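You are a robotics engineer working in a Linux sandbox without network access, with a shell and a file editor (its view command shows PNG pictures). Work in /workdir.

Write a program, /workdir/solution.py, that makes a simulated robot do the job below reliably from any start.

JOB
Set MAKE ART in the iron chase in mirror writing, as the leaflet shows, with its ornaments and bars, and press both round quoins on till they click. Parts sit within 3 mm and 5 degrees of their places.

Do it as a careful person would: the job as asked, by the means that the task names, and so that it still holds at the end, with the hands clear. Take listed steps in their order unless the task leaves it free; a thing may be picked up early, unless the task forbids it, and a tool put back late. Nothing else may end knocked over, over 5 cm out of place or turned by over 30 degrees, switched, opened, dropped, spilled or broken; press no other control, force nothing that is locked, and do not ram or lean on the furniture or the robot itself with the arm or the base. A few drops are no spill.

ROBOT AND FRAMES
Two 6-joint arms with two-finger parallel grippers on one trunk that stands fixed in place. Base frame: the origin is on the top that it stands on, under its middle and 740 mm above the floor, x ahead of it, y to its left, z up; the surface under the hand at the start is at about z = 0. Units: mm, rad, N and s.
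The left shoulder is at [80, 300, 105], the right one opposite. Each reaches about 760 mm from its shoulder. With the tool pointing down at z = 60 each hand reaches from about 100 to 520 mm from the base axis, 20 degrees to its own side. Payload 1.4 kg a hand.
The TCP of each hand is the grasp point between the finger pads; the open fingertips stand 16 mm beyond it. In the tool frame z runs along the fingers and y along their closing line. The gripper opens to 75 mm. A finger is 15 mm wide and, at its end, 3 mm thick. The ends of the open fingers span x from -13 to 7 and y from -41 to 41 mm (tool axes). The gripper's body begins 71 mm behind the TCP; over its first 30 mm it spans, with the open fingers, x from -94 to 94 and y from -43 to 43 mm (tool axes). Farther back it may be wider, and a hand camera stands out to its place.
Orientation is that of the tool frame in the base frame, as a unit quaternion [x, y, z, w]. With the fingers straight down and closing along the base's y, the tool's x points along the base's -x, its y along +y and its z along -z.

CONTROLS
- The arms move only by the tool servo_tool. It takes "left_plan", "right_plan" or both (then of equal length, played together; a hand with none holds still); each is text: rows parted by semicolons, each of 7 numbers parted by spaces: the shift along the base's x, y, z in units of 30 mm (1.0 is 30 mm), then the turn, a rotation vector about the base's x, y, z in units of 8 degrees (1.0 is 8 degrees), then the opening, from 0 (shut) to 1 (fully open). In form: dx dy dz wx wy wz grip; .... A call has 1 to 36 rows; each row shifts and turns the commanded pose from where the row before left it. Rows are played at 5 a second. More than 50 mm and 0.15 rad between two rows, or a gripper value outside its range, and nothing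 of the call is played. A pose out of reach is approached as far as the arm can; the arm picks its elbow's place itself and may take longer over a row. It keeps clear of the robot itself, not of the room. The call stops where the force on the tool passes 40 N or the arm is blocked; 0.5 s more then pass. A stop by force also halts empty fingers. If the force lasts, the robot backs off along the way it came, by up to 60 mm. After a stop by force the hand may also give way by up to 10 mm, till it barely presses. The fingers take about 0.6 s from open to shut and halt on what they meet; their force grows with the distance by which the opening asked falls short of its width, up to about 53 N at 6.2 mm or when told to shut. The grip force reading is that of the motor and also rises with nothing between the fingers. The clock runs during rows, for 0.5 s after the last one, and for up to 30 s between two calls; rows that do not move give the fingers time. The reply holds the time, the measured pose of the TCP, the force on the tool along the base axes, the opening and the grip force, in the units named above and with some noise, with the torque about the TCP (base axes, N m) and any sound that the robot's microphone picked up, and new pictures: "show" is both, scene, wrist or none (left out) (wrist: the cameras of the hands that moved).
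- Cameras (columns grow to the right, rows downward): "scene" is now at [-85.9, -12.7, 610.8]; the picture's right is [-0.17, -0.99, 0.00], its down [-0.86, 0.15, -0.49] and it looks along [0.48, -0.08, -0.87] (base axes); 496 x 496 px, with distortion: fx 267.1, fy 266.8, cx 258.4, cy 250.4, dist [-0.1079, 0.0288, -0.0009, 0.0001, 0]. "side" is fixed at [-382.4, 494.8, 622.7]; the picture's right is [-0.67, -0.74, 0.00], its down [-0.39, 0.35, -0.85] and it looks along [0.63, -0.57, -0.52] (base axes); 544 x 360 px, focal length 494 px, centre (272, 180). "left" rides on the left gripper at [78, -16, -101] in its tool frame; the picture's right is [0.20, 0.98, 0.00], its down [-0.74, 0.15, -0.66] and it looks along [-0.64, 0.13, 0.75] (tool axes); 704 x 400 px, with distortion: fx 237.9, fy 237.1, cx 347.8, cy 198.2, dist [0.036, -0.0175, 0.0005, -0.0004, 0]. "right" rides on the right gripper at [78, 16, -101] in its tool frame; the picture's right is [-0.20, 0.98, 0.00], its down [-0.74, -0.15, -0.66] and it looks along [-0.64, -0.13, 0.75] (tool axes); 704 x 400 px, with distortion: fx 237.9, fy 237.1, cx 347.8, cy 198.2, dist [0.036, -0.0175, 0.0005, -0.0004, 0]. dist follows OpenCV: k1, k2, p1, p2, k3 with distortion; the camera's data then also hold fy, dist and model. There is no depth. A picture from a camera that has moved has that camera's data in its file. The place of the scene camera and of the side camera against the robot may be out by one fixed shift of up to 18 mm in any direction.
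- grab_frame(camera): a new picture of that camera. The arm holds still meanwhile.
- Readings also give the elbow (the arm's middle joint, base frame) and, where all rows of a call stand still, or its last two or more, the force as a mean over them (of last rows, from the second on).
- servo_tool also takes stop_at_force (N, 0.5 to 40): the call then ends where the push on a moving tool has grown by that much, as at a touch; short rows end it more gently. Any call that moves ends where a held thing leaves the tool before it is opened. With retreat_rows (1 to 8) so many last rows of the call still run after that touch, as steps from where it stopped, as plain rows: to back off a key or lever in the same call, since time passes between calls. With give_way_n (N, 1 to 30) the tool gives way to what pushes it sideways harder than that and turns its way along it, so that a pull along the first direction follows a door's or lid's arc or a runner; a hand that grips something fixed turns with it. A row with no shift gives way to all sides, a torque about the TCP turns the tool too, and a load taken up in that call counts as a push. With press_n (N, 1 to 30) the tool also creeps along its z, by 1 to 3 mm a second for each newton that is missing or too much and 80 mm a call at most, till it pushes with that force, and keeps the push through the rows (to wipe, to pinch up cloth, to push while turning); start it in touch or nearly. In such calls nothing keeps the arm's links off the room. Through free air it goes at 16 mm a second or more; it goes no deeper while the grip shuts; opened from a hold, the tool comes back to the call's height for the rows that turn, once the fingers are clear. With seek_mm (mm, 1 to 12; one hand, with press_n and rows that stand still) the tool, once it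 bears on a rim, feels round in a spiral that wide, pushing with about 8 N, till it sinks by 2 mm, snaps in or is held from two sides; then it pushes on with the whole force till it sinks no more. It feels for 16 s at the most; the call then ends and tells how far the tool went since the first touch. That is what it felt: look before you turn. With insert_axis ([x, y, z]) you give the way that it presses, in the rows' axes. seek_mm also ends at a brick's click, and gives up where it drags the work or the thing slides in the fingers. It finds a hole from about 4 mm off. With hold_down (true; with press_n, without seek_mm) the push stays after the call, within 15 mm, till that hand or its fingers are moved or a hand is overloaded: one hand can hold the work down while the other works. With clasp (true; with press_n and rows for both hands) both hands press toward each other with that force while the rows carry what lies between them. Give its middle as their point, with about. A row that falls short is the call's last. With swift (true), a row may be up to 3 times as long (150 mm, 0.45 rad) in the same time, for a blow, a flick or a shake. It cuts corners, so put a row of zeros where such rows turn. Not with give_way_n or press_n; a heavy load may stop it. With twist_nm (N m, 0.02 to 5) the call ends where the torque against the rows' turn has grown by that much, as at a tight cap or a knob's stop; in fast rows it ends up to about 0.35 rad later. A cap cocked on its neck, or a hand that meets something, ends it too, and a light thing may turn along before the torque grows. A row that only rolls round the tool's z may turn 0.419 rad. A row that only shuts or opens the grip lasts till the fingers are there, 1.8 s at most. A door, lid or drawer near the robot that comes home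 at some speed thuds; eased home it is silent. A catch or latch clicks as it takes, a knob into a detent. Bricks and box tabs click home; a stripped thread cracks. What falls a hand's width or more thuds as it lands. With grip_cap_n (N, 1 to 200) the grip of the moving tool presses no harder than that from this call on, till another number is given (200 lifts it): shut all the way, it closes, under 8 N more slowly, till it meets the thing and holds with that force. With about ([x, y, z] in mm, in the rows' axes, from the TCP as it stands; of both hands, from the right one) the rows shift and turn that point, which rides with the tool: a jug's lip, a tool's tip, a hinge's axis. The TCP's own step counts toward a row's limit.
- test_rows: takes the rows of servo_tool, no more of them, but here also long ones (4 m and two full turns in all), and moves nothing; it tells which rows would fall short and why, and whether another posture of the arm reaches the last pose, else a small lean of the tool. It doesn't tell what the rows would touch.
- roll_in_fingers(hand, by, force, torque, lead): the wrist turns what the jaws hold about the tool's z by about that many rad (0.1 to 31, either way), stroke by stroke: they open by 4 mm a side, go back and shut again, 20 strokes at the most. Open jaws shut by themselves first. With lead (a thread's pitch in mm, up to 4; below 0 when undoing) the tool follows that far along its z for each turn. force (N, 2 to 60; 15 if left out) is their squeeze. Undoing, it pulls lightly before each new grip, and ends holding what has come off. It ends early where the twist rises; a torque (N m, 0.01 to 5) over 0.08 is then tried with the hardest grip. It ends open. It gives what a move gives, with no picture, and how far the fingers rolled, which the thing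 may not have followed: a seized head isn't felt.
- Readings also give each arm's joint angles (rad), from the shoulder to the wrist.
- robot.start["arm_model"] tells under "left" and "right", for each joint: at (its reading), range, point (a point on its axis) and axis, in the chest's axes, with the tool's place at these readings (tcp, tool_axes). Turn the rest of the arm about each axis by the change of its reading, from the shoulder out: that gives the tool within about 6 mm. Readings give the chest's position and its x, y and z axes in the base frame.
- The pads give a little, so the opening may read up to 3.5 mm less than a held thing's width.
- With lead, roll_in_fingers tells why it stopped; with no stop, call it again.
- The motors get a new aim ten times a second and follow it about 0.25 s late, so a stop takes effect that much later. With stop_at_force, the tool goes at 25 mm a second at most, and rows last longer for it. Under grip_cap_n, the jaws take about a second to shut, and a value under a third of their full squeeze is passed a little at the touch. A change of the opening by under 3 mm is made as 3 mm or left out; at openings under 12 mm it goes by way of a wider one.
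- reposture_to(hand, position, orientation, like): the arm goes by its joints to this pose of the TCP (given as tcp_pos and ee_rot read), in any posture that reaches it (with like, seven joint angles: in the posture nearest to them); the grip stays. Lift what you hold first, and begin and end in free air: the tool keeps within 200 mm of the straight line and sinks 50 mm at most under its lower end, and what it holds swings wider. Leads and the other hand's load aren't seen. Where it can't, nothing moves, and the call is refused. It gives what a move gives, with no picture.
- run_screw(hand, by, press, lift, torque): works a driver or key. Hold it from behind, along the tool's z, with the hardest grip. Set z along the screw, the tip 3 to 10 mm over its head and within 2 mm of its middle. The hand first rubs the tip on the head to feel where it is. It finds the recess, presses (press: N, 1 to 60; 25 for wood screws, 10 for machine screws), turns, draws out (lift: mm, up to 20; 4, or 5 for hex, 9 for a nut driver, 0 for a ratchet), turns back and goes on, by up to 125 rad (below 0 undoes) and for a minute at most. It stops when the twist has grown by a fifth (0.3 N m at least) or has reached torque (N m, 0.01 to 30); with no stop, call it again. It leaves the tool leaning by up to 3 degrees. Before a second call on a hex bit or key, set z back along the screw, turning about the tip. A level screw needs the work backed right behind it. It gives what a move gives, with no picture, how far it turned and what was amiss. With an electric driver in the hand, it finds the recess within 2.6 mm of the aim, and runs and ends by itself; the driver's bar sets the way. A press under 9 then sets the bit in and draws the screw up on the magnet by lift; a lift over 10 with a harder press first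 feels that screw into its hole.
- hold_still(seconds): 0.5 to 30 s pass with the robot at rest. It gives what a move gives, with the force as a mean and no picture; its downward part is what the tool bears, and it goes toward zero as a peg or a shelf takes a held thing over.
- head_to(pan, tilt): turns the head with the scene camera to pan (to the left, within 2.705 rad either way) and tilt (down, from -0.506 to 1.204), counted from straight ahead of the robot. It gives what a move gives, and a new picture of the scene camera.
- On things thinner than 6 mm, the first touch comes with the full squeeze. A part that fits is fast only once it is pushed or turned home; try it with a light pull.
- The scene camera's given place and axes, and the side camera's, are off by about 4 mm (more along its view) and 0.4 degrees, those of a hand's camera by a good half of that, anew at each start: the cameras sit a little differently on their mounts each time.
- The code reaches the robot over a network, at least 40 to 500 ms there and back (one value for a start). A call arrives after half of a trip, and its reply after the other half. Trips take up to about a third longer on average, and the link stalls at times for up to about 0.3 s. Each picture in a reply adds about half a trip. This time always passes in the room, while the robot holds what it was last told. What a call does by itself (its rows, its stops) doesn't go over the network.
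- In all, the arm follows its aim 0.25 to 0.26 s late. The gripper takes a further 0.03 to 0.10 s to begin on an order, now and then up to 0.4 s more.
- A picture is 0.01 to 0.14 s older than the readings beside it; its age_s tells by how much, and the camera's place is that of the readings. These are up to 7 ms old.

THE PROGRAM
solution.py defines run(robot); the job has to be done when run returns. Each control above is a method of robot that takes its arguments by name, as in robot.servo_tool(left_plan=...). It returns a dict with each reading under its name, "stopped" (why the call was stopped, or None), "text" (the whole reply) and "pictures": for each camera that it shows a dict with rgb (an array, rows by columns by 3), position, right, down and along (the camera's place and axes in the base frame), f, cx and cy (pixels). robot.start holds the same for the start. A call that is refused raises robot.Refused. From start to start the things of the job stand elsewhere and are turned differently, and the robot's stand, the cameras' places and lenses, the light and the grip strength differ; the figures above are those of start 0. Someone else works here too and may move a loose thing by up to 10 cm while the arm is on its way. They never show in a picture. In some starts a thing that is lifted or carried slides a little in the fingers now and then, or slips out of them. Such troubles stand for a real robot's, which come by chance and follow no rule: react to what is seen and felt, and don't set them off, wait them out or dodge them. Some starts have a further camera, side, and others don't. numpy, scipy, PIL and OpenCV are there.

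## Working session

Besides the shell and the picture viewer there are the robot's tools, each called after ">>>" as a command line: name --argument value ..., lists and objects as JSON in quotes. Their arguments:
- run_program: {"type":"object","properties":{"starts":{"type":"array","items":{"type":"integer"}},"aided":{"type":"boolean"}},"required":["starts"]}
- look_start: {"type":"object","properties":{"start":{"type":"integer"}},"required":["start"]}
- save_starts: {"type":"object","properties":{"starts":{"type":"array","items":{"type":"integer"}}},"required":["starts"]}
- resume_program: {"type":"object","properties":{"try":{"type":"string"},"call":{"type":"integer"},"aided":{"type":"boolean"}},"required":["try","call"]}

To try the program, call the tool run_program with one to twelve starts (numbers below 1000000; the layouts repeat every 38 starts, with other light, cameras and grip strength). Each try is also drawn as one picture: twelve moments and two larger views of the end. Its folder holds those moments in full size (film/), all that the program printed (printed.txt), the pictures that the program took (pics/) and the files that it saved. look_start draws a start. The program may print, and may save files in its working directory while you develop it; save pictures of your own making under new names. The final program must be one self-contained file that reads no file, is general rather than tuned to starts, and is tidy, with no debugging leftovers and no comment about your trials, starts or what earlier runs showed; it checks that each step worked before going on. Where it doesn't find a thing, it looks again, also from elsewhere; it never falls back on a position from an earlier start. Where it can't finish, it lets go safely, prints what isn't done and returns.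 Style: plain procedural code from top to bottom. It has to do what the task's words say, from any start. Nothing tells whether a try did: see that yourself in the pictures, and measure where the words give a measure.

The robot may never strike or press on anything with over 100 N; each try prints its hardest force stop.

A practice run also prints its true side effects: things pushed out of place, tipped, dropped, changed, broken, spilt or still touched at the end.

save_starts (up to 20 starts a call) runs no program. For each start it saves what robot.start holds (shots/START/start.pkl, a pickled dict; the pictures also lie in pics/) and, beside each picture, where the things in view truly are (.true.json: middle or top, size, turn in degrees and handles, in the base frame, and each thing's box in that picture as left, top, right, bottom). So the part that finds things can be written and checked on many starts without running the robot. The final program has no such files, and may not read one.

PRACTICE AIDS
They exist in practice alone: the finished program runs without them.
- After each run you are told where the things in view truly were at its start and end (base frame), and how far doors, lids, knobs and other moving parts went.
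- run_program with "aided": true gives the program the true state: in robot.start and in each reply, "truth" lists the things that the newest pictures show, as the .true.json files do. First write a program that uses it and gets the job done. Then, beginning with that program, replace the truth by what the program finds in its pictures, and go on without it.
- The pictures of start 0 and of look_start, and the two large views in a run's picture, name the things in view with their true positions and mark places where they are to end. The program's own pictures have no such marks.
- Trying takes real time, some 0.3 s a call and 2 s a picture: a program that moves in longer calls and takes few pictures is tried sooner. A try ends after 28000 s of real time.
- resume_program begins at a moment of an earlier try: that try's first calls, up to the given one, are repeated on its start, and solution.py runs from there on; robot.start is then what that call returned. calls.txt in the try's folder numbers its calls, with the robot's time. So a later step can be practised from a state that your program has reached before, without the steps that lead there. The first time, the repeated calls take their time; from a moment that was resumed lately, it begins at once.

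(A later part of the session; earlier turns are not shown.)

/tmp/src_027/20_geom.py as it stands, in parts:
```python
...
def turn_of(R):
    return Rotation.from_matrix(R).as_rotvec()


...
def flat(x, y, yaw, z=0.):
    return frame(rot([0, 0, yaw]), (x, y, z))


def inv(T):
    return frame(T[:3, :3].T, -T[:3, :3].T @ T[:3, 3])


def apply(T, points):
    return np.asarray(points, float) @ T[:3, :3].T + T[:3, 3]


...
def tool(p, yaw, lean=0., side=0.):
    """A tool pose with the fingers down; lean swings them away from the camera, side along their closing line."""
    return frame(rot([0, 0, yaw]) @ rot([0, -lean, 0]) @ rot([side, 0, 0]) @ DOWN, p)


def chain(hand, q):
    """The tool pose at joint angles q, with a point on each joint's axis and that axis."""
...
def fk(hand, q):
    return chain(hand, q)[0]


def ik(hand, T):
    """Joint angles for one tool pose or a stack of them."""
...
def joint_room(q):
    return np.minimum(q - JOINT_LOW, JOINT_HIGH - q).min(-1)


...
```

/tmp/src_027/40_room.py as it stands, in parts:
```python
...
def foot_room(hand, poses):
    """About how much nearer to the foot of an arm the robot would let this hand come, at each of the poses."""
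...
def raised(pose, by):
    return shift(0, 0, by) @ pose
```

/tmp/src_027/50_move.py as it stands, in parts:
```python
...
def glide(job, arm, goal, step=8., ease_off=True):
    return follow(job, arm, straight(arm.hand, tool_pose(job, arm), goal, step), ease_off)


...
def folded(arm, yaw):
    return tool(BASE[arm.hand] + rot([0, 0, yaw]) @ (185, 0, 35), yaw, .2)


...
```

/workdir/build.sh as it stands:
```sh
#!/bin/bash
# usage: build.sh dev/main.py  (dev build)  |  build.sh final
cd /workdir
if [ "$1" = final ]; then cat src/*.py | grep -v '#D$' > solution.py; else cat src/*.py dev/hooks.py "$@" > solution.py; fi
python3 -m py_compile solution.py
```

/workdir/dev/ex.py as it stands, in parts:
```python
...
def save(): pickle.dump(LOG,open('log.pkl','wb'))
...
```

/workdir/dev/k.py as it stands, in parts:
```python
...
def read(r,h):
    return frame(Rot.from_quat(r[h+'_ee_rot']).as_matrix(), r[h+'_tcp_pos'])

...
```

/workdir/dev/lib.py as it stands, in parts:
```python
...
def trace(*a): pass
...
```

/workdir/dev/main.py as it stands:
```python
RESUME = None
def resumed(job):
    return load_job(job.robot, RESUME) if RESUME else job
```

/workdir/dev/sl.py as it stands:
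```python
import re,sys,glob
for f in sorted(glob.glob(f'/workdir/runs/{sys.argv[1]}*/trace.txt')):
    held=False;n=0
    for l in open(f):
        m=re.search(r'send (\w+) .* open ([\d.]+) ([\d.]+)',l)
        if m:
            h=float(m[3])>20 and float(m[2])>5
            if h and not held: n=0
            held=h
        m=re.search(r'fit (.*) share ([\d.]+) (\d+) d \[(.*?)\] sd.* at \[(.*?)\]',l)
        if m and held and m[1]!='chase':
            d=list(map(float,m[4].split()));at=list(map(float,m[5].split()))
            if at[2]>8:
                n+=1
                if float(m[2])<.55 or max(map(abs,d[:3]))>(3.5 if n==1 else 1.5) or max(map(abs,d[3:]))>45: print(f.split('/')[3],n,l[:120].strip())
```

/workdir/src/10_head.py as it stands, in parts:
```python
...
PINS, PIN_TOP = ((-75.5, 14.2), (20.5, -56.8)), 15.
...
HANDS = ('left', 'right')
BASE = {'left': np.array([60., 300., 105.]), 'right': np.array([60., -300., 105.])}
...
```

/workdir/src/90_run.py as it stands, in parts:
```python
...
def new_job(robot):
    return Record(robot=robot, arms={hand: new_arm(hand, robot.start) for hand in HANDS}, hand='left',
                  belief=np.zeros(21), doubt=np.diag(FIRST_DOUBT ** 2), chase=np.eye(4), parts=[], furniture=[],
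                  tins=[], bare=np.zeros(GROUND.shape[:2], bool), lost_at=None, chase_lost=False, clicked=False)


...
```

```bash
cd /workdir; cat dev/f2.py; ls runs/017_start29 | head; head -c 1500 runs/017_start29/printed.txt
```

```text
def resumed(job): return job
def run(robot):
    job = new_job(robot); out = []
    arm = job.arms['left']
    glide(job, arm, tool(BASE['left'] + (230, 0, -20), 0), 15)
    rnd = np.random.default_rng(0)
    start = fk('left', arm.aim)
    while len(out) < 700:
        r, z = rnd.uniform(60, 190), rnd.uniform(15, 90)
        a = rnd.uniform(-.4, .4)
        T = flat(60, 300, a) @ frame(rot([rnd.uniform(-.3, .3), 0, 0]) @ rot([0, rnd.uniform(-.3, .8), 0]), (r, 0, z)) @ tool((0, 0, 0), rnd.uniform(-2, 2))
        q = ik('left', T)
        if joint_room(q) < .02: continue
        poses = [fk('left', x) for x in np.linspace(arm.aim, q, 5)]
        rows = [np.r_[(b[:3, 3] - a[:3, 3]) / 30, np.degrees(turn_of(b[:3, :3] @ a[:3, :3].T)) / 8, 60 / 75] for a, b in zip(poses, poses[1:])]
        try:
            rep = robot.test_rows(left_plan='; '.join(' '.join('%.5f' % v for v in row) for row in rows))
        except robot.Refused as e:
            print(e); continue
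        if len(out) < 6: print(rep['text'][:500], list(rep))
        out.append((T, q, rep['text']))
    pickle.dump(out, open('self.pkl', 'wb'))
calls.txt
film
film.png
pics
printed.txt
self.pkl
solution.py
trace.txt
every row is in reach ['stopped', 'text', 'every row is in reach', 'truth', 'pictures']
every row is in reach ['stopped', 'text', 'every row is in reach', 'truth', 'pictures']
every row is in reach ['stopped', 'text', 'every row is in reach', 'truth', 'pictures']
every row is in reach ['stopped', 'text', 'every row is in reach', 'truth', 'pictures']
every row is in reach ['stopped', 'text', 'every row is in reach', 'truth', 'pictures']
every row is in reach ['stopped', 'text', 'every row is in reach', 'truth', 'pictures']
```

```bash
cd /workdir; python3 - <<'E'
import pickle
o=pickle.load(open('runs/017_start29/self.pkl','rb'))
b=[t for _,_,t in o if not t.startswith('every')]
print(len(b)); print(b[0][:600]); print(b[5][:600])
E
cat > dev/f3.py <<'E'
def resumed(job): return job
def run(robot):
    job = new_job(robot); out = []
    for arm in job.arms.values(): glide(job, arm, folded(arm, arm.q[0]), 20)
    rnd = np.random.default_rng(int(abs(robot.start['left_tcp_pos'][2] * 977 + robot.start['right_tcp_pos'][0] * 131)))
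    for hand in HANDS:
        other = job.arms[HANDS[1 - HANDS.index(hand)]]; arm = job.arms[hand]; s = np.sign(BASE[hand][1])
        glide(job, other, folded(other, -.6 * s), 20)
        glide(job, arm, tool(BASE[hand] + (300, 0, 60), 0), 20)
        n = 0
        while n < 900:
            kind = rnd.integers(3)
            c = (BASE[hand], BASE[other.hand], np.zeros(3))[kind]
            r, a = rnd.uniform(*((80, 290), (80, 260), (60, 230))[kind]), rnd.uniform(-2.2, 2.2)
            p = np.array([c[0] + r * np.cos(a), c[1] + r * np.sin(a), -5.])
            if p[0] < -80: continue
            out_yaw = np.arctan2(*(p - BASE[hand])[1::-1])
            T = tool(p, out_yaw + rnd.uniform(-2, 2), rnd.uniform(-.7, .8), rnd.uniform(-.15, .15))
            col = [raised(T, h) for h in (160, 120, 90, 70, 55, 40, 30, 20, 10, 0)]
            qs = ik(hand, np.array(col))
            if joint_room(qs).min() < .02 or np.abs(fk(hand, qs[0]) - col[0]).max() > .1 or np.abs(fk(hand, qs[-1]) - col[-1]).max() > .1: continue
            safe = arm.aim.copy(); safe[0] = np.clip(qs[0][0], *sorted((-s * 1.0, s * 2.)))
            js = list(np.linspace(arm.aim, safe, 6)) + list(np.linspace(safe, qs[0], 7))[1:-1] + list(qs)
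            poses = [fk(hand, x) for x in js]; opening = rnd.choice([0, 20, 40, 60, 75])
            rows = [np.r_[(b[:3, 3] - a[:3, 3]) / 30, np.degrees(turn_of(b[:3, :3] @ a[:3, :3].T)) / 8, opening / 75] for a, b in zip(poses, poses[1:])]
            try: rep = robot.test_rows(**{hand + '_plan': '; '.join(' '.join('%.5f' % v for v in row) for row in rows)})
            except robot.Refused as e: continue
            n += 1; out.append((hand, kind, np.array(js[1:]), opening, rep['text']))
    pickle.dump(out, open('self.pkl', 'wb'))
E
./build.sh dev/main.py dev/f3.py
```

```text
264
left hand would fall short: row 3, 4 (row 3: the arm would meet the robot's body; short by 3.0 mm and 0.052 rad; no clear posture reaches the last pose from here; it does with the tool turned by [0.14, 0.489, 0.087] rad about the base axes)
left hand would fall short: row 4 (row 4: the arm would meet the robot's body; short by 8.0 mm and 0.017 rad; no clear posture reaches the last pose from here; it does with the tool turned by [-0.035, 0.262, 0.017] rad about the base axes)
```

>>> run_program --starts '[2,9]'

```text
start 2: the program ran to its end; ended at 793 s after 1806 calls; force stops 0; side effects: none; picture: runs/029_start2/film.png
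truly, at the start (base frame, mm): iron chase middle [349.0, -40.0, 8.0], turned -90.0 degrees; letter m block middle [392.0, 131.0, 12.0], turned 113.0 degrees; letter a block middle [171.0, 225.0, 12.0], turned -74.0 degrees; letter k block middle [465.0, 167.0, 12.0], turned 22.0 degrees; letter e block middle [301.0, 362.0, 12.0], turned 144.0 degrees; diamond ornament block middle [503.0, 69.0, 12.0], turned -51.0 degrees; letter a block middle [394.0, 298.0, 12.0], turned 57.0 degrees; letter r block middle [194.0, 291.0, 12.0], turned -172.0 degrees; letter t block middle [250.0, 159.0, 12.0], turned -135.0 degrees; tree ornament block middle [202.0, 73.0, 12.0], turned 163.0 degrees; long spacing bar middle [357.0, -242.0, 7.0], turned 37.0 degrees; long spacing bar middle [148.0, -4.0, 7.0], turned -27.0 degrees; side bar middle [435.0, -359.0, 7.0], turned 86.0 degrees; round quoin middle [489.0, -108.0, 10.0], turned 102.0 degrees; round quoin middle [327.0, -420.0, 10.0], turned -53.0 degrees; ink tin middle [699.0, 320.0, 28.0], turned 0.0 degrees
truly, at the end (base frame, mm): iron chase middle [349.0, -40.0, 8.0], turned -90.0 degrees; letter m block middle [392.0, 131.0, 12.0], turned 113.0 degrees; letter a block middle [171.0, 225.0, 12.0], turned -74.0 degrees; letter k block middle [465.0, 167.0, 12.0], turned 22.0 degrees; letter e block middle [301.0, 362.0, 12.0], turned 144.0 degrees; diamond ornament block middle [503.0, 69.0, 12.0], turned -51.0 degrees; letter a block middle [394.0, 298.0, 12.0], turned 57.0 degrees; letter r block middle [194.0, 291.0, 12.0], turned -172.0 degrees; letter t block middle [250.0, 159.0, 12.0], turned -135.0 degrees; tree ornament block middle [202.0, 73.0, 12.0], turned 163.0 degrees; long spacing bar middle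 [357.0, -242.0, 7.0], turned 37.0 degrees; long spacing bar middle [148.0, -4.0, 7.0], turned -27.0 degrees; side bar middle [435.0, -359.0, 7.0], turned 86.0 degrees; round quoin middle [489.0, -108.0, 10.0], turned 102.0 degrees; round quoin middle [327.0, -420.0, 10.0], turned -53.0 degrees; leaflet middle [650.0, -35.0, 133.0], turned -88.0 degrees

start 9: the program ran to its end; ended at 398 s after 1806 calls; force stops 0; side effects: none; picture: runs/029_start9/film.png
truly, at the start (base frame, mm): iron chase middle [349.0, -40.0, 8.0], turned -90.0 degrees; letter m block middle [194.0, 56.0, 12.0], turned -72.0 degrees; letter a block middle [361.0, 284.0, 12.0], turned -24.0 degrees; letter k block middle [475.0, 172.0, 12.0], turned 21.0 degrees; letter e block middle [543.0, 282.0, 12.0], turned 10.0 degrees; diamond ornament block middle [322.0, 377.0, 12.0], turned 79.0 degrees; letter a block middle [310.0, 150.0, 12.0], turned -32.0 degrees; letter r block middle [271.0, 249.0, 12.0], turned -128.0 degrees; letter t block middle [184.0, 379.0, 12.0], turned -76.0 degrees; tree ornament block middle [204.0, -39.0, 12.0], turned 27.0 degrees; long spacing bar middle [374.0, -302.0, 7.0], turned 61.0 degrees; long spacing bar middle [289.0, -300.0, 7.0], turned -88.0 degrees; side bar middle [249.0, -247.0, 7.0], turned -82.0 degrees; round quoin middle [474.0, -49.0, 10.0], turned -132.0 degrees; round quoin middle [462.0, -201.0, 10.0], turned -101.0 degrees; ink tin middle [699.0, 320.0, 28.0], turned 0.0 degrees
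truly, at the end (base frame, mm): iron chase middle [349.0, -40.0, 8.0], turned -90.0 degrees; letter m block middle [194.0, 56.0, 12.0], turned -72.0 degrees; letter a block middle [361.0, 284.0, 12.0], turned -24.0 degrees; letter k block middle [475.0, 172.0, 12.0], turned 21.0 degrees; letter e block middle [543.0, 282.0, 12.0], turned 10.0 degrees; diamond ornament block middle [322.0, 377.0, 12.0], turned 79.0 degrees; letter a block middle [310.0, 150.0, 12.0], turned -32.0 degrees; letter r block middle [271.0, 249.0, 12.0], turned -128.0 degrees; letter t block middle [184.0, 379.0, 12.0], turned -76.0 degrees; tree ornament block middle [204.0, -39.0, 12.0], turned 27.0 degrees; long spacing bar middle [374.0, -302.0, 7.0], turned 61.0 degrees; long spacing bar middle [289.0, -300.0, 7.0], turned -88.0 degrees; side bar middle [249.0, -247.0, 7.0], turned -82.0 degrees; round quoin middle [474.0, -49.0, 10.0], turned -132.0 degrees; round quoin middle [462.0, -201.0, 10.0], turned -101.0 degrees; leaflet middle [628.0, -64.0, 133.0], turned -95.0 degrees
```

```bash
cd /workdir; cat > dev/g6.py <<'E'
exec(open('dev/lib.py').read())
import collections
S=[];why=collections.Counter()
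for f in glob.glob('runs/029_*/self.pkl'):
    for hand,kind,js,op,text in pickle.load(open(f,'rb')):
        m=re.search(r'\(row (\d+): (.*?); short by ([\d.]+) mm and ([\d.]+)',text)
        n=len(js)
        if not m: S+=[(hand,kind,js[i],op,1,0) for i in range(n-10,n)]; why['ok']+=1; continue
        k=int(m[1])-1; why[m[2], k>=n-9]+=1
        if 'body' not in m[2]: continue
        S+=[(hand,kind,js[i],op,1,0) for i in range(n-10,k)]
        if k>=n-9:
            d=np.linalg.norm((fk(hand,js[k])-fk(hand,js[k-1]))[:3,3])
            s=min(float(m[3])/d,1)
            S.append((hand,kind,js[k]+s*(js[k-1]-js[k]),op,0,float(m[3])/d))
print(why)
pickle.dump(S,open('/tmp/guard.pkl','wb'))
B=[s for s in S if s[4]==0]
for kind in range(3):
    b=[s for s in B if s[1]==kind]
    fr=np.array([foot_room(s[0],fk(s[0],s[2])[None])[0] for s in b])
    print(kind,len(b),np.percentile(fr,[0,5,25,50,75,95,100]))
    print(np.percentile([s[5] for s in b],[5,25,50,75,95]))
E
python3 dev/g6.py
```

```text
Counter({'ok': 1768, ("the arm would meet the robot's body", True): 1182, ("the arm would meet the robot's body", False): 534, ('the arm would meet the other arm', False): 113, ('the arm would meet the other arm', True): 3})
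0 488 [-30.57 -17.68  -8.58   4.08  33.71 123.18 170.02]
[0.2  0.43 0.66 0.9  1.2 ]
1 105 [ -2.04   9.97  43.72  86.36 117.42 143.03 170.78]
[0.27 0.5  0.6  0.93 1.1 ]
2 589 [-31.9   -9.26  34.33  90.76 130.14 161.54 182.08]
[0.2  0.47 0.7  0.95 1.2 ]
```

```bash
cd /workdir; cat > dev/g7.py <<'E'
exec(open('dev/lib.py').read())
from scipy.optimize import least_squares
S=pickle.load(open('/tmp/guard.pkl','rb'))
rnd=np.random.default_rng(0)
S=[s for s in S if s[4]==0 or rnd.random()<.25]
ok=np.array([s[4] for s in S])>0
T=[];J=[]
for h,k,q,op,*_ in S:
    P,o,a=chain(h,q)
    if h=='right':
        M=np.diag([1,-1,1,1.]);P=M@P@M;o=o*(1,-1,1)
    T.append(P);J.append(o)
T=np.array(T);J=np.array(J);OP=np.array([s[3] for s in S])
pickle.dump((T,J,OP,ok,np.array([s[1] for s in S])),open('/tmp/guard2.pkl','wb'))
def seg(p,a,b):
    d=b-a;t=np.clip(((p-a)*d).sum(-1)/(d*d).sum(-1),0,1);return np.linalg.norm(p-a-t[...,None]*d,axis=-1)
def parts(x):
    balls=x[:40].reshape(10,4);s=x[40:]
    P=np.einsum('pij,nj->pni',T[:,:3,:3],balls[:,:3])+T[:,None,:3,3]
    F=np.stack([J[:,2]+(J[:,3]-J[:,2])*t for t in (.5,.75,1)],1)
    P=np.concatenate([P,F],1);r=np.r_[balls[:,3],s[0],s[0],s[1]]
    own=seg(P,np.array([60,300,0.]),np.array([60,300,s[2]]))-r
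    oth=seg(P,np.array([60,-300,0.]),np.array([60,-300,s[3]]))-r-s[4]
    mast=seg(P,np.array([s[5],0,0.]),np.array([s[6],0,500.]))-r-s[7]
    disc=seg(P,np.array([s[8],0,0.]),np.array([s[8],0,s[9]]))-r-s[10]
    up=seg(P[:,:10],J[:,None,1],J[:,None,2])-r[:10]-s[11]
    return np.stack([own,oth,mast,disc,np.pad(up,((0,0),(0,3)),constant_values=999)],1)
def res(x,x0):
    d=parts(x).reshape(len(T),-1).min(1)
    return np.r_[np.where(ok,np.minimum(d,0),d),.03*(x-x0)]
best=None
for seed in range(4):
    x0=np.r_[np.array([(-20,22,-54,108),(-20,-22,-54,108),(78,-16,-101,76),(-2,0,6,75),(-60,0,-90,100),(-44,0,-130,100),(-44,0,-166,100),(-44,0,-200,100),(30,-10,-110,76),(-20,0,-20,80)],float).ravel(),90,90,124,124,0,0,-140,-20,0,60,0,-20]
    x1=x0+np.random.default_rng(seed).normal(size=len(x0))*8*(seed>0)
    f=least_squares(res,x1,args=(x0,),loss='soft_l1',f_scale=3,max_nfev=40)
    if best is None or f.cost<best.cost: best=f
    print(f.cost,flush=True)
x=best.x;print(x[:40].reshape(10,4).round(),x[40:].round())
D=parts(x);d=D.reshape(len(T),-1).min(1)
print('boundary',np.percentile(d[~ok],[0,1,5,25,50,75,95,99,100]),'ok',np.percentile(d[ok],[0,.1,1,3]))
w=D.reshape(len(T),-1).argmin(1)[~ok];print(np.bincount(w,minlength=65).reshape(5,13))
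np.save('/tmp/gx.npy',x)
E
time python3 dev/g7.py
```

```text
15041.072355148724
12694.54124074203
13354.729381265102
14313.365029047152
[[   4.   48.    5.   91.]
 [ -50.  -24.  -84.  132.]
 [  82.  -19. -115.  101.]
 [  -2.  -30.   15.   93.]
 [ -75.   47.  -78.  116.]
 [ -44.   -0. -130.  100.]
 [ -85.  -53.  -55.   95.]
 [ -44.    0. -200.  100.]
 [ -10.   49.  -62.  108.]
 [  -7.  -42.  -46.  108.]] [ 119.   90.   45.   10.   21.   39. -156.  -64.    1.   62.  -42.  -38.]
boundary [-23.35 -13.08  -7.83  -2.57   0.76   3.97  14.74  21.69  26.82] ok [-19.33 -15.93  -5.02  -0.65]
[[ 21   3  86   0   5   0   0   0  52  32   0   0   0]
 [ 10   0   1  21   1   0   3   0   0   3   0   0   0]
 [  4  38  82   8  44   0  38   0   2  51   0   3   0]
 [ 15  36  44  61  18   0  32   0  13  95   0   0   0]
 [  4   0 284   0   2   0   0   0  41  29   0   0   0]]
real	5m1.568s
user	4m52.843s
sys	0m19.472s
```

```bash
cd /workdir; for d in runs/028_*; do grep -B1 'SETBACK lost' $d/trace.txt | grep -v 'SETBACK\|--' | cut -c1-75 | sed "s|^|${d:9} |"; done; python3 dev/sl.py 028 | cut -c1-130; grep -h '\] quoin (' runs/028_start{25,32,9}/trace.txt; grep -h 'JUDGE' runs/028_start{25,32,9}/trace.txt;  grep -h ' check ' runs/028_start{25,32}/trace.txt | cut -d']' -f2- | tr '\n' ';'
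```

```text
start17 [171 423s]   send right [ 342.33 -535.5    63.59] lag [ 1. -1.  1. -1. -2. 
start19 [335 712s]  fit A share 0.14 26 d [ 6.77 -8.66  1.18 -0.15  0.35 63.68] sd 
start19 [741 1550s]  fit chase share 0.37 51 d [-0.04 -0.13 -0.02 -0.05  0.34 -0.08
start25 [57 156s]  fit M share 0.0 0 d [0. 0. 0. 0. 0. 0.] sd [  4.19   4.07   1.6 
start25 [751 1433s]  fit long bar share 0.0 0 d [0. 0. 0. 0. 0. 0.] sd [ 6.    6.  
start28 [126 322s]  fit K share 0.02 3 d [-0.07 -1.21  0.09  0.03  0.02 13.41] sd [
start32 [664 1374s]  fit long bar share 0.0 0 d [0. 0. 0. 0. 0. 0.] sd [ 6.    6.  
start36 [83 210s]  fit A share 0.2 37 d [18.98 -2.84  1.23 -0.27  0.35 98.02] sd [ 
start9 [704 1455s]  fit long bar share 0.0 0 d [0. 0. 0. 0. 0. 0.] sd [ 6.    6.  
028_start15 3 [323 683s]  fit A share 0.88 113 d [  0.28   0.06  -1.76   0.54 -32.5   -3.08] sd [ 0.33  0.19  0.43  7.97 10.52  7.
028_start15 2 [364 771s]  fit R share 0.9 119 d [ 0.31 -0.07 -1.55 -0.76 16.8  -0.14] sd [0.33 0.19 0.54 7.66 8.79 6.72] at [ 402.
028_start19 4 [563 1202s]  fit long bar share 0.62 56 d [ -1.23  -0.3    0.87   4.16 -54.44 -16.98] sd [ 1.07  0.25  1.04  8.46 21
028_start19 5 [688 1456s]  fit quoin share 0.48 20 d [-0.06  0.03  0.12 -0.76 -3.88  0.  ] sd [ 1.38  0.36  0.5   8.96 14.99 10.  
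028_start19 6 [688 1456s]  fit quoin share 0.74 32 d [  -2.89   -0.01    1.87    0.29 -101.8     0.07] sd [ 1.23  0.33  0.68  9.31
028_start2 2 [59 167s]  fit M share 0.88 135 d [ 0.05  0.03 -2.26  0.74 11.12  0.58] sd [0.3  0.19 0.38 7.72 7.17 6.09] at [ 190.0
028_start21 2 [115 270s]  fit A share 0.81 111 d [  0.29   0.06  -1.52  -0.02 -36.3   -2.63] sd [ 0.31  0.17  0.47  7.56 10.4   6.
[544 1101s] quoin (-0.7, 0) [ 0.94  2.79 10.42]
[552 1112s] quoin (-1.5, 0) [0.05 3.02 9.74]
[560 1123s] quoin (-0.5, 2) [4.51 2.57 9.39]
[568 1134s] quoin (-0.5, -2) [-2.1   2.63  9.07]
[576 1144s] quoin (1, 0) [ 1.3   0.48 11.86]
[594 1168s] quoin (-3, 0) [0.84 4.54 8.55]
[609 1188s] quoin (-2, 2.5) [ 2.02  3.05 10.26]
[618 1200s] quoin (-2, -2.5) [-3.31  2.64  8.68]
[632 1218s] quoin (0, 0) [-0.77  1.6  10.38]
[664 1282s] quoin (-0.7, 0) [-0.36 -0.09  6.74]
[672 1293s] quoin (-1.5, 0) [-1.9   0.86  8.78]
[689 1315s] quoin (-0.5, 2) [-8.37  2.85  9.55]
[702 1332s] quoin (-0.5, -2) [-0.32 -0.46  1.59]
[732 1392s] quoin (-0.7, 0) [-0.09 -0.47  0.43]
[606 1247s] quoin (-0.7, 0) [-2.62 -0.9   8.55]
[622 1269s] quoin (-1.5, 0) [-0.72  0.37 -0.11]
[646 1332s] quoin (-0.7, 0) [-0.17 -0.52  1.78]
[620 1293s] quoin (-0.7, 0) [ 2.1   1.61 10.59]
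[625 1300s] quoin (-1.5, 0) [ 1.65  2.33 10.  ]
[633 1312s] quoin (-0.5, 2) [6.06 2.05 9.35]
[641 1325s] quoin (-0.5, -2) [-2.19  2.03  8.88]
[652 1341s] quoin (1, 0) [-0.9  -1.16 11.66]
[661 1355s] quoin (-3, 0) [0.37 1.41 1.84]
[685 1404s] quoin (-0.7, 0) [0.25 0.4  1.39]
[850 1648s] JUDGE worst 1.51 []
[669 1403s] JUDGE worst 1.11 []
[739 1547s] JUDGE worst 0.54 []
 check K 4 [-0.28 -0.18 -0.04]; check long bar 0 [inf inf inf]; check long bar 4 [-0.   -0.    0.22]; check side bar 4 [-0.17  0.04 -0.25]; check tree 4 [-1.07  0.17 -0.  ]; check A 4 [-0.28 -0.    0.05]; check T 4 [-0.71 -0.04  0.08]; check M 4 [-0.23 -0.01  0.06]; check E 4 [-0.16 -0.28  0.03]; check diamond 4 [-0.36 -0.2  -0.06]; check A 4 [-0.72 -0.11  0.01]; check R 4 [-0.7  -0.1   0.04]; check A 4 [-0.65 -0.09  0.02]; check A 4 [-0.18 -0.06 -0.09]; check M 4 [-0.17 -0.05  0.01]; check T 4 [-0.47 -0.17 -0.15]; check long bar 0 [inf inf inf]; check diamond 4 [-0.3  -0.04  0.01]; check side bar 4 [-0.14 -0.52 -0.1 ]; check K 4 [-0.2  -0.   -0.25]; check E 4 [ 0.04 -0.27 -0.09]; check R 4 [-0.71 -0.14 -0.07]; check long bar 4 [-0.16  0.29  0.  ]; check tree 4 [-0.72 -0.14 -0.13];
```

```bash
cd /workdir; awk -F'[[ ]' '$2>=160 && $2<=176' runs/028_start17/trace.txt | grep -v 'settle\|chase' | cut -c1-165;  awk -F'[[ ]' '$2>=530 && $2<=553' runs/028_start25/trace.txt | grep -v 'look #' | cut -c1-185
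```

```text
[160 400s]   send right [ 352.05 -248.31   58.25] lag [ 2. -7. -8.  5. -3.  2.] F [1.43, -0.35, -0.89] open 74.3 0.0
[161 402s]   send right [ 352.05 -248.11   58.56] lag [ 1. -7. -7.  4. -3.  3.] F [1.43, -0.21, -0.73] open 62.2 0.1
[161 402s]  travel right 0.83 [8, 28, 8] 0
[162 406s]   send right [ 345.82 -534.53   56.55] lag [-6.  4.  2. -0.  0. 10.] F [-2.61, 2.55, -0.43] open 62.2 0.0
[163 407s]   send right [ 345.6  -534.56   56.43] lag [-6.  3.  3. -2.  1. 10.] F [-0.71, 1.39, -0.26] open 62.2 0.1
[163 407s]  look #51 right
[163 407s]  fit K share 0.96 179 d [2.34 2.76 1.92 0.5  1.37 2.55] sd [0.27 0.16 0.5  5.84 5.06 6.52] at [ 343.   -536.1     1.05] 162.88
[163 407s]  fit quoin share 0.94 59 d [-2.25  0.23  0.18 -0.15  0.3  -0.32] sd [  0.49   0.17   0.82   6.06   5.91 133.38] at [ 352.04 -476.67    0.18] 16.85
[164 409s]   send right [ 341.35 -535.37   43.27] lag [ -3. -18.  15.  -8.   3.   8.] F [3.3, -1.85, 0.01] open 62.2 0.1
[165 412s]   send right [ 339.6  -534.49   22.28] lag [-2.  8.  9. -9.  3.  7.] F [-0.15, 0.39, 1.11] open 62.2 0.1
[166 413s]   send right [ 340.2  -535.61   19.6 ] lag [-1.  3.  7. -8.  2.  4.] F [-1.13, 1.22, 0.31] open 62.2 0.1
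[167 415s]   send right [ 341.02 -535.43   19.94] lag [ -3. -26.   5.  -5.   6.   4.] F [1.62, -1.43, -1.0] open 62.2 0.0
[168 417s]   send right [ 341.6  -536.22   25.24] lag [ -4. -18.   7.   4.   8.   5.] F [3.56, -2.63, -0.2] open 62.2 0.1
[169 419s]   send right [ 341.23 -535.8    25.42] lag [ -4. -18.   8.   1.   7.   5.] F [1.5, -1.04, 0.07] open 41.3 53.6
[170 422s] TEXT servo_tool ['stopped in row 9 (right hand): the held thing left the tool; the commanded pose is now the measured one']
[170 422s]   send right [ 342.18 -535.73   63.42] lag [-3.  7. -4.  3.  3.  6.] F [-3.63, 2.92, -1.2] open 0.0 38.2
[171 423s]   send right [ 342.33 -535.5    63.59] lag [ 1. -1.  1. -1. -2. -1.] F [-0.09, -0.1, 0.27] open 0.0 37.7
[171 423s] SETBACK lost sight of the K
[172 424s]   send right [ 342.15 -535.78   63.32] lag [-1.  0. -0.  0.  0. -1.] F [1.56, -1.04, 0.68] open 75.0 0.0
[172 424s]  travel right 4.54 [8, 28, 8] 0
[173 427s]   send right [ 313.61 -511.98  128.38] lag [ -4. -14.   6.  -1.  -5.  -5.] F [3.51, -2.33, 1.6] open 75.0 0.1
[174 428s]   send right [ 313.5  -511.99  128.49] lag [ -3. -14.   6.  -1.  -7.  -6.] F [2.89, -2.1, 1.22] open 75.0 0.0
[174 428s]  look #52 right
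[174 428s]  fit K share 0.89 176 d [ 0.09 -0.29  0.44  1.54 -2.12 55.91] sd [0.25 0.57 0.83 5.75 5.63 7.59] at [ 354.89 -539.87    0.44] -154.3
[174 428s]  fit side bar share 0.99 141 d [ 1.93 -0.79 -0.02 -0.61 -0.17 17.11] sd [ 0.57  1.35  1.14  6.01  6.08 10.46] at [ 440.33 -598.59   -0.02] 28.92
[174 428s]  fit quoin share 1.0 64 d [-2.03  0.3  -0.04  0.04 -0.74 -0.14] sd [  0.57   0.2    0.99   6.04   5.91 133.38] at [ 352.29 -477.08   -0.04] -16.67
[174 428s]  fit quoin share 1.0 71 d [ 0.27 -0.49 -0.18  0.02 -0.54 -0.05] sd [  1.52   0.3    1.09   6.03   6.01 133.38] at [ 512.21 -475.     -0.18] -6.89
[174 428s] STATE 2 K
[174 428s] PLAN K right 0.0 42 62 0.0 None
[175 431s]   send right [ 313.   -511.82  129.1 ] lag [ -3. -10.   4.  -1.  -6.  -5.] F [3.05, -2.15, 1.18] open 62.1 0.1
[175 431s]  travel right 1.63 [8, 28, 8] 0
[176 435s]   send right [ 352.2  -539.59   58.67] lag [ 5. 12. -7. -4. -6.  9.] F [-4.49, 2.04, -1.04] open 62.1 0.2
[530 1079s]   send right [ 413.24 -187.59   25.01] lag [ -3. -14.   2.  -4.   2.   4.] F [2.03, 0.23, -0.66] open 45.9 0.0
[530 1079s]  settle 3 2.41 0.78 True
[531 1080s]   send right [ 411.66 -187.97   25.48] lag [ -3. -10.  -1.  11.   2.   7.] F [2.82, 0.71, -0.41] open 45.9 0.1
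[531 1080s]  settle 4 0.8 1.26 True
[532 1082s]   send right [ 410.58 -188.43   25.74] lag [-3. -9. -1.  6.  2.  6.] F [0.15, 0.43, -0.23] open 24.4 51.0
[533 1084s]   send right [ 408.91 -188.92   62.18] lag [ -2.   9. -21.  12.   1.   4.] F [-3.38, -0.49, -1.67] open 24.4 50.7
[534 1085s]   send right [ 408.91 -188.92   62.18] lag [ -2.   9. -21.  12.   1.   4.] F [-3.32, -0.45, -1.98] open 24.4 51.4
[534 1085s]  fit quoin share 0.69 31 d [  0.    -0.11  -1.1  -19.94  -0.81   0.  ] sd [ 0.28  1.14  0.84 16.93  9.38 10.  ] at [ 408.14 -185.73   34.68] 14.58
[535 1087s]   send right [ 409.03 -189.01   67.1 ] lag [ -2. -19. -11.   4.   1.   6.] F [1.93, 1.01, -1.85] open 24.4 50.2
[535 1087s]  travel right 0.44 [8, 28, 8] 0
[536 1091s]   send right [310.74  90.45  64.48] lag [  3.   5.  -7. -12.  -6.  -5.] F [-4.07, -6.67, -2.43] open 24.4 51.2
[537 1092s]   send right [310.63  90.44  64.35] lag [  3.   6.  -8. -11.  -6.  -5.] F [-3.21, -4.57, -1.86] open 24.4 51.1
[537 1092s]  fit chase share 0.99 162 d [ 0.13  0.14  0.61  0.69  1.87 -0.71] sd [0.23 0.21 0.21 2.83 3.11 2.42] at [300.04  18.5    0.61] -88.07
[537 1092s]  fit quoin share 0.86 38 d [-0.11 -0.07 -0.23  6.64 -0.55 -0.  ] sd [ 0.28  1.05  0.77 14.14  9.04 10.  ] at [310.24  94.03  36.63] 1.94
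[537 1092s]  settle 0 1.75 11.91 False
[538 1093s]   send right [309.21  88.64  47.82] lag [  3. -21.   2.  -8. -10.  -0.] F [3.97, 4.57, 0.17] open 24.4 50.9
[538 1093s]  settle 1 3.92 -4.56 True
[539 1095s]   send right [311.02  89.18  49.98] lag [  3. -20.  -5.  -9.  -5.   7.] F [3.6, 4.15, -0.52] open 24.4 51.3
[539 1095s]  settle 2 2.26 -2.37 True
[540 1096s]   send right [310.98  89.24  50.02] lag [  3. -20.  -5.  -9.  -5.   7.] F [2.75, 2.97, -0.42] open 24.4 50.7
[540 1096s]  fit chase share 0.99 165 d [ 0.27  0.4  -0.21  0.91  1.38  0.3 ] sd [0.23 0.18 0.16 2.57 2.64 2.11] at [300.36  18.32  -0.21] -88.04
[540 1096s]  fit quoin share 0.82 36 d [-0.06  0.11 -0.08 -0.    0.73  0.  ] sd [ 0.25  1.1   0.79 13.67  8.85 10.  ] at [310.9   93.24  22.3 ] 1.85
[541 1097s]   send right [312.44  91.99  51.02] lag [  2. -20.  -2. -12.  -3.   6.] F [2.85, 2.81, -0.73] open 24.4 51.1
[542 1098s]   send right [312.44  91.99  51.02] lag [  2. -20.  -2. -12.  -3.   6.] F [2.16, 2.04, -0.81] open 24.4 51.0
[542 1098s]  fit chase share 0.98 160 d [0.16 0.3  0.16 0.58 1.26 0.15] sd [0.22 0.19 0.17 2.58 2.68 2.09] at [300.32  18.3    0.16] -88.05
[542 1098s]  fit quoin share 0.84 38 d [-0.05  0.03 -0.05 -1.98  0.92  0.  ] sd [ 0.26  1.09  0.77 13.74  8.82 10.  ] at [312.58  96.3   23.28] 1.93
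[543 1101s]   send right [312.65  92.7   43.38] lag [ 0. 41. -2. -5. -1.  6.] F [-2.94, -4.02, 4.59] open 24.4 51.0
[544 1101s]   send right [312.65  92.7   43.38] lag [ 0. 41. -2. -5. -1.  6.] F [-2.47, -3.99, 3.76] open 24.4 50.8
[544 1101s]  fit chase share 0.98 158 d [ 0.    0.   -0.15  0.62  1.41 -1.51] sd [0.23 0.18 0.15 2.48 2.52 1.98] at [300.06  18.39  -0.15] -88.14
[544 1101s]  fit quoin share 0.84 38 d [-0.05  0.36 -0.23 -0.88  1.11 -0.  ] sd [ 0.24  0.98  0.7  13.11  8.85 10.  ] at [312.62  97.09  15.39] 1.97
[544 1101s] quoin (-0.7, 0) [ 0.94  2.79 10.42]
[545 1103s]   send right [312.59  93.27  47.96] lag [  2. -31.   2.  -9.  -4.   3.] F [-0.71, -0.94, -2.66] open 24.4 50.9
[546 1104s]   send right [312.59  93.27  48.16] lag [  2. -31.   3. -10.  -4.   3.] F [1.23, 1.52, -2.02] open 24.4 51.3
[546 1104s]  fit chase share 0.99 162 d [-0.22 -0.53 -0.06 -0.89  1.27 -0.03] sd [0.22 0.18 0.16 2.45 2.61 1.99] at [299.48  18.58  -0.06] -88.09
[546 1104s]  fit quoin share 0.8 36 d [ 0.    0.25 -0.19 -0.26  1.28 -0.  ] sd [ 0.26  1.06  0.75 13.3   9.07 10.  ] at [312.66  98.16  20.02] 2.2
[546 1104s]  settle 0 2.39 -3.99 True
[547 1106s]   send right [310.65  90.22  50.99] lag [  2. -25.   1.   1.  -2.  -7.] F [2.08, 2.58, -1.54] open 24.4 51.0
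[547 1106s]  settle 1 1.39 -1.21 True
[548 1106s]   send right [310.7   90.3   51.24] lag [  2. -25.   2.   1.  -2.  -6.] F [1.76, 1.96, -1.72] open 24.4 51.0
[548 1106s]  fit chase share 0.99 163 d [-0.31 -0.04  0.04  0.15  1.37  0.53] sd [0.22 0.18 0.16 2.49 2.61 1.96] at [299.9   18.73   0.04] -88.06
[548 1106s]  fit quoin share 0.8 36 d [-0.01  0.16 -0.11  2.47  1.27  0.01] sd [ 0.26  1.07  0.75 13.24  9.03 10.  ] at [310.63  95.14  22.94] 1.91
[549 1108s]   send right [311.61  92.35  52.74] lag [  2. -19.  -4.  -5.  -3.  -0.] F [2.16, 2.81, -0.79] open 24.4 50.8
[550 1109s]   send right [311.95  92.13  52.76] lag [  1. -17.  -7.  -2.  -0.   2.] F [2.31, 3.05, -0.37] open 24.4 51.1
[550 1109s]  fit chase share 0.98 160 d [ 0.26  0.08 -0.2   0.59  1.48 -1.19] sd [0.22 0.19 0.18 2.56 2.8  2.07] at [300.03  18.22  -0.2 ] -88.15
[550 1109s]  fit quoin share 0.87 39 d [-0.03  0.2  -0.14  2.36  1.19  0.01] sd [ 0.26  0.98  0.71 13.04  9.06 10.  ] at [312.09  97.52  24.4 ] 1.43
[551 1111s]   send right [311.74  92.06  43.43] lag [-1. 37. -1. -4.  1.  1.] F [-2.49, -3.94, 3.72] open 24.4 51.0
[552 1112s]   send right [311.74  92.06  43.43] lag [-1. 37. -1. -4.  1.  1.] F [-2.32, -3.74, 3.9] open 24.4 51.0
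[552 1112s]  fit chase share 0.96 157 d [0.21 0.08 0.06 1.26 0.39 0.11] sd [0.24 0.18 0.15 2.5  2.54 2.  ] at [300.    18.22   0.06] -88.09
[552 1112s]  fit quoin share 0.93 42 d [-0.01  0.2  -0.14 -2.57  0.88 -0.01] sd [ 0.24  0.86  0.63 12.89  8.86 10.  ] at [311.6   97.16  14.85] 1.5
[552 1112s] quoin (-1.5, 0) [0.05 3.02 9.74]
[553 1114s]   send right [311.6   92.83  49.28] lag [  0. -24.  -4.  -1.  -1.   2.] F [1.7, 1.15, -1.54] open 24.4 50.6
```

```bash
cd /workdir; cat > dev/q1.py <<'E'
exec(open('dev/lib.py').read())
for run in sys.argv[1:]:
    TR={p:t for c,p,t in pickle.load(open(f'runs/{run}/truths.pkl','rb'))};PC={c:p for c,p,t in pickle.load(open(f'runs/{run}/truths.pkl','rb'))}
    V=pickle.load(open(f'runs/{run}/views.pkl','rb'))
    def rel(p):
        c=[r for r in V if r['call']==p and r['kind']=='chase'];q=[r for r in V if r['call']==p and r['kind']=='quoin']
        if not c or not q: return None
        m=(inv(c[-1]['pose'])@q[-1]['pose'])[:3,3];pin=min(PINS,key=lambda x:np.hypot(*(m[:2]-x)))
        T=TR[p];C=[t for t in T if t['name']=='iron chase'][0];C=flat(*C['centre'][:2],np.radians(C['yaw']))
        t=min((np.r_[apply(inv(C),t['centre'])[:2]-pin,t['foot_top_z'][0]-5,t['tilt']] for t in T if 'quoin' in t['name']),key=lambda v:np.hypot(*v[:2]))
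        return (m-(*pin,5)).round(1),t.round(1)
    for l in open(f'runs/{run}/trace.txt'):
        if '] quoin (' in l:
            p=PC[int(l[1:].split()[0])];a,b=rel(p-1),rel(p)
            print(run[9:],l.split('quoin ')[1].split(')')[0][1:].ljust(9),'hover',*a,'touch',*b)
E
python3 dev/q1.py 028_start25 028_start9 028_start32 028_start19
```

```text
25 -0.7, 0   hover [-2.1  0.7 18. ] [-3.5  0.8 10.   1. ] touch [-2.8  0.9 10.4] [-4.5  0.8 14.   1. ]
25 -1.5, 0   hover [-3.4  0.4 19.5] [-3.5 -0.2 10.   1. ] touch [-3.   0.   9.7] [-4.5 -0.2 16.   1. ]
25 -0.5, 2   hover [-2.4  3.8 22. ] [-2.5  3.8 10.   1. ] touch [-2.6  4.5  9.4] [-3.5  4.8 18.   1. ]
25 -0.5, -2  hover [-2.3 -0.9 18.7] [-1.5 -2.2 10.   1. ] touch [-2.6 -2.1  9.1] [-2.5 -2.2 15.   1. ]
25 1, 0      hover [-0.6  0.8 18.9] [ 0.5  0.8 13.   3. ] touch [-0.5  1.3 11.8] [ 1.5  0.8 16.   2. ]
25 -3, 0     hover [-4.   0.8 20.7] [-3.5  0.8  9.   2. ] touch [-4.5  0.8  8.6] [-4.5  0.8 18.   1. ]
25 -2, 2.5   hover [-3.5  3.3 17.4] [-1.5  1.8 12.   0. ] touch [-3.1  2.  10.3] [-1.5  1.8 17.   0. ]
25 -2, -2.5  hover [-3.5 -2.1 19.5] [-0.5 -3.2 10.   2. ] touch [-2.6 -3.3  8.7] [-2.5 -3.2 20.   1. ]
25 0, 0      hover [-2.6  1.6 20.2] [-0.5 -1.2 11.   1. ] touch [-1.6 -0.8 10.4] [-73.5 -29.2  26.    2. ]
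25 -0.7, 0   hover [ 1.   2.5 18.1] [-1.5 -0.2  8.   1. ] touch [-0.3 -0.1  6.8] [-0.5  0.8 15.   2. ]
25 -1.5, 0   hover [-0.   2.  18.2] [-2.5  0.8 10.   1. ] touch [-1.9  0.9  8.8] [-2.5  1.8 17.   2. ]
25 -0.5, 2   hover [-0.5  2.1 18.9] [-7.5  2.8 10.   1. ] touch [-8.3  2.9  9.6] [-5.5  3.8 15.   3. ]
25 -0.5, -2  hover [ 2.   0.1 17.7] [-0.5 -0.2  1.   3. ] touch [-0.3 -0.5  1.6] [ 0.5 -0.2  0.   0. ]
25 -0.7, 0   hover [-1.9  1.6 16. ] [ 0.5 -0.2  1.   1. ] touch [0.  0.5 0.4] [-0.5 -0.2  0.   0. ]
9 -0.7, 0   hover [-2.2  1.1 17.4] [-3.5  0.8 10.   2. ] touch [-2.3  1.4 10.6] [-3.5  1.8 16.   3. ]
9 -1.5, 0   hover [-3.1  1.8 16.7] [-3.5  0.8 10.   2. ] touch [-2.8  0.6 10. ] [-4.5  0.8 15.   2. ]
9 -0.5, 2   hover [-3.3  3.6 20.4] [-3.5  4.8 10.   2. ] touch [-4.2  4.8  9.3] [-4.5  5.8 19.   3. ]
9 -0.5, -2  hover [-2.8 -0.5 19.9] [-0.5 -3.2 10.   1. ] touch [-1.1 -2.8  8.9] [-2.5 -0.2 19.   2. ]
9 1, 0      hover [-0.7  1.6 19.4] [ 2.5 -1.2 13.   1. ] touch [ 1.4 -0.4 11.7] [ 2.5 -0.2 16.   1. ]
9 -3, 0     hover [-5.3  1.2 21.7] [-0.5 -0.2  3.   1. ] touch [-1.5 -0.2  1.8] [ 0.5 -0.2  0.   0. ]
9 -0.7, 0   hover [-2.5  1.2 19. ] [-0.5 -0.2  1.   1. ] touch [-0.4  0.1  1.4] [-0.5 -0.2  0.   0. ]
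32 -0.7, 0   hover [-2.5  4.3 19.5] [ 1.8 -2.5 10.   1. ] touch [ 0.9 -2.7  8.6] [ 0.5  0.4 20.   2. ]
32 -1.5, 0   hover [-2.2  3.4 20.3] [-0.2 -0.3  1.   1. ] touch [-0.4 -0.7 -0.1] [-0.2 -0.3  0.   0. ]
32 -0.7, 0   hover [-2.6 -0.6 17.5] [-0.1 -0.2  1.   0. ] touch [-0.3 -0.5  1.7] [-0.1 -0.2  0.   0. ]
19 -0.7, 0   hover [-0.1  3.1 17.6] [-0.5  0.2  1.   2. ] touch [ 0.5 -0.8 -0.1] [0.1 1.1 0.  0. ]
19 -0.7, 0   hover [ 1.3  2.9 18.8] [-1.  -3.1 10.   1. ] touch [-0.3 -3.1 10.8] [-0.8 -4.5 16.   3. ]
19 -1.5, 0   hover [ 1.5  2.2 17.8] [0.6 0.7 4.  4. ] touch [1.  1.1 5.2] [0.1 0.5 1.  0. ]
```

```bash
cd /workdir; ls; wc -l src/*.py; cat build.sh; cat t.sh; ls runs | tail -15
```

```text
__pycache__
allt.pkl
build.sh
dev
fing.pkl
leaflets.pkl
parts.pkl
parts2.pkl
pics
rect.py
runs
shots
solution.py
src
start0
stats.py
t.sh
v
views.pkl
views2.pkl
   78 src/10_head.py
  124 src/20_geom.py
  205 src/30_edges.py
   97 src/40_room.py
  267 src/50_move.py
  153 src/60_look.py
  276 src/70_find.py
  176 src/80_plan.py
  179 src/85_work.py
   61 src/87_quoin.py
  142 src/90_run.py
 1758 total
#!/bin/bash
# usage: build.sh dev/main.py  (dev build)  |  build.sh final
cd /workdir
if [ "$1" = final ]; then cat src/*.py | grep -v '#D$' > solution.py; else cat src/*.py dev/hooks.py "$@" > solution.py; fi
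python3 -m py_compile solution.py
#!/bin/bash
# short trace of the newest (or given) run
d=${1:-$(ls -d /workdir/runs/* | tail -1)}; [ -d "$d" ] || d=/workdir/runs/$1
grep -v '  send\|fit \|look #\|travel\| settle' $d/trace.txt | cut -c1-${2:-170}
027_start5
028_start15
028_start17
028_start19
028_start2
028_start20
028_start21
028_start22
028_start25
028_start28
028_start32
028_start36
028_start9
029_start2
029_start9
```

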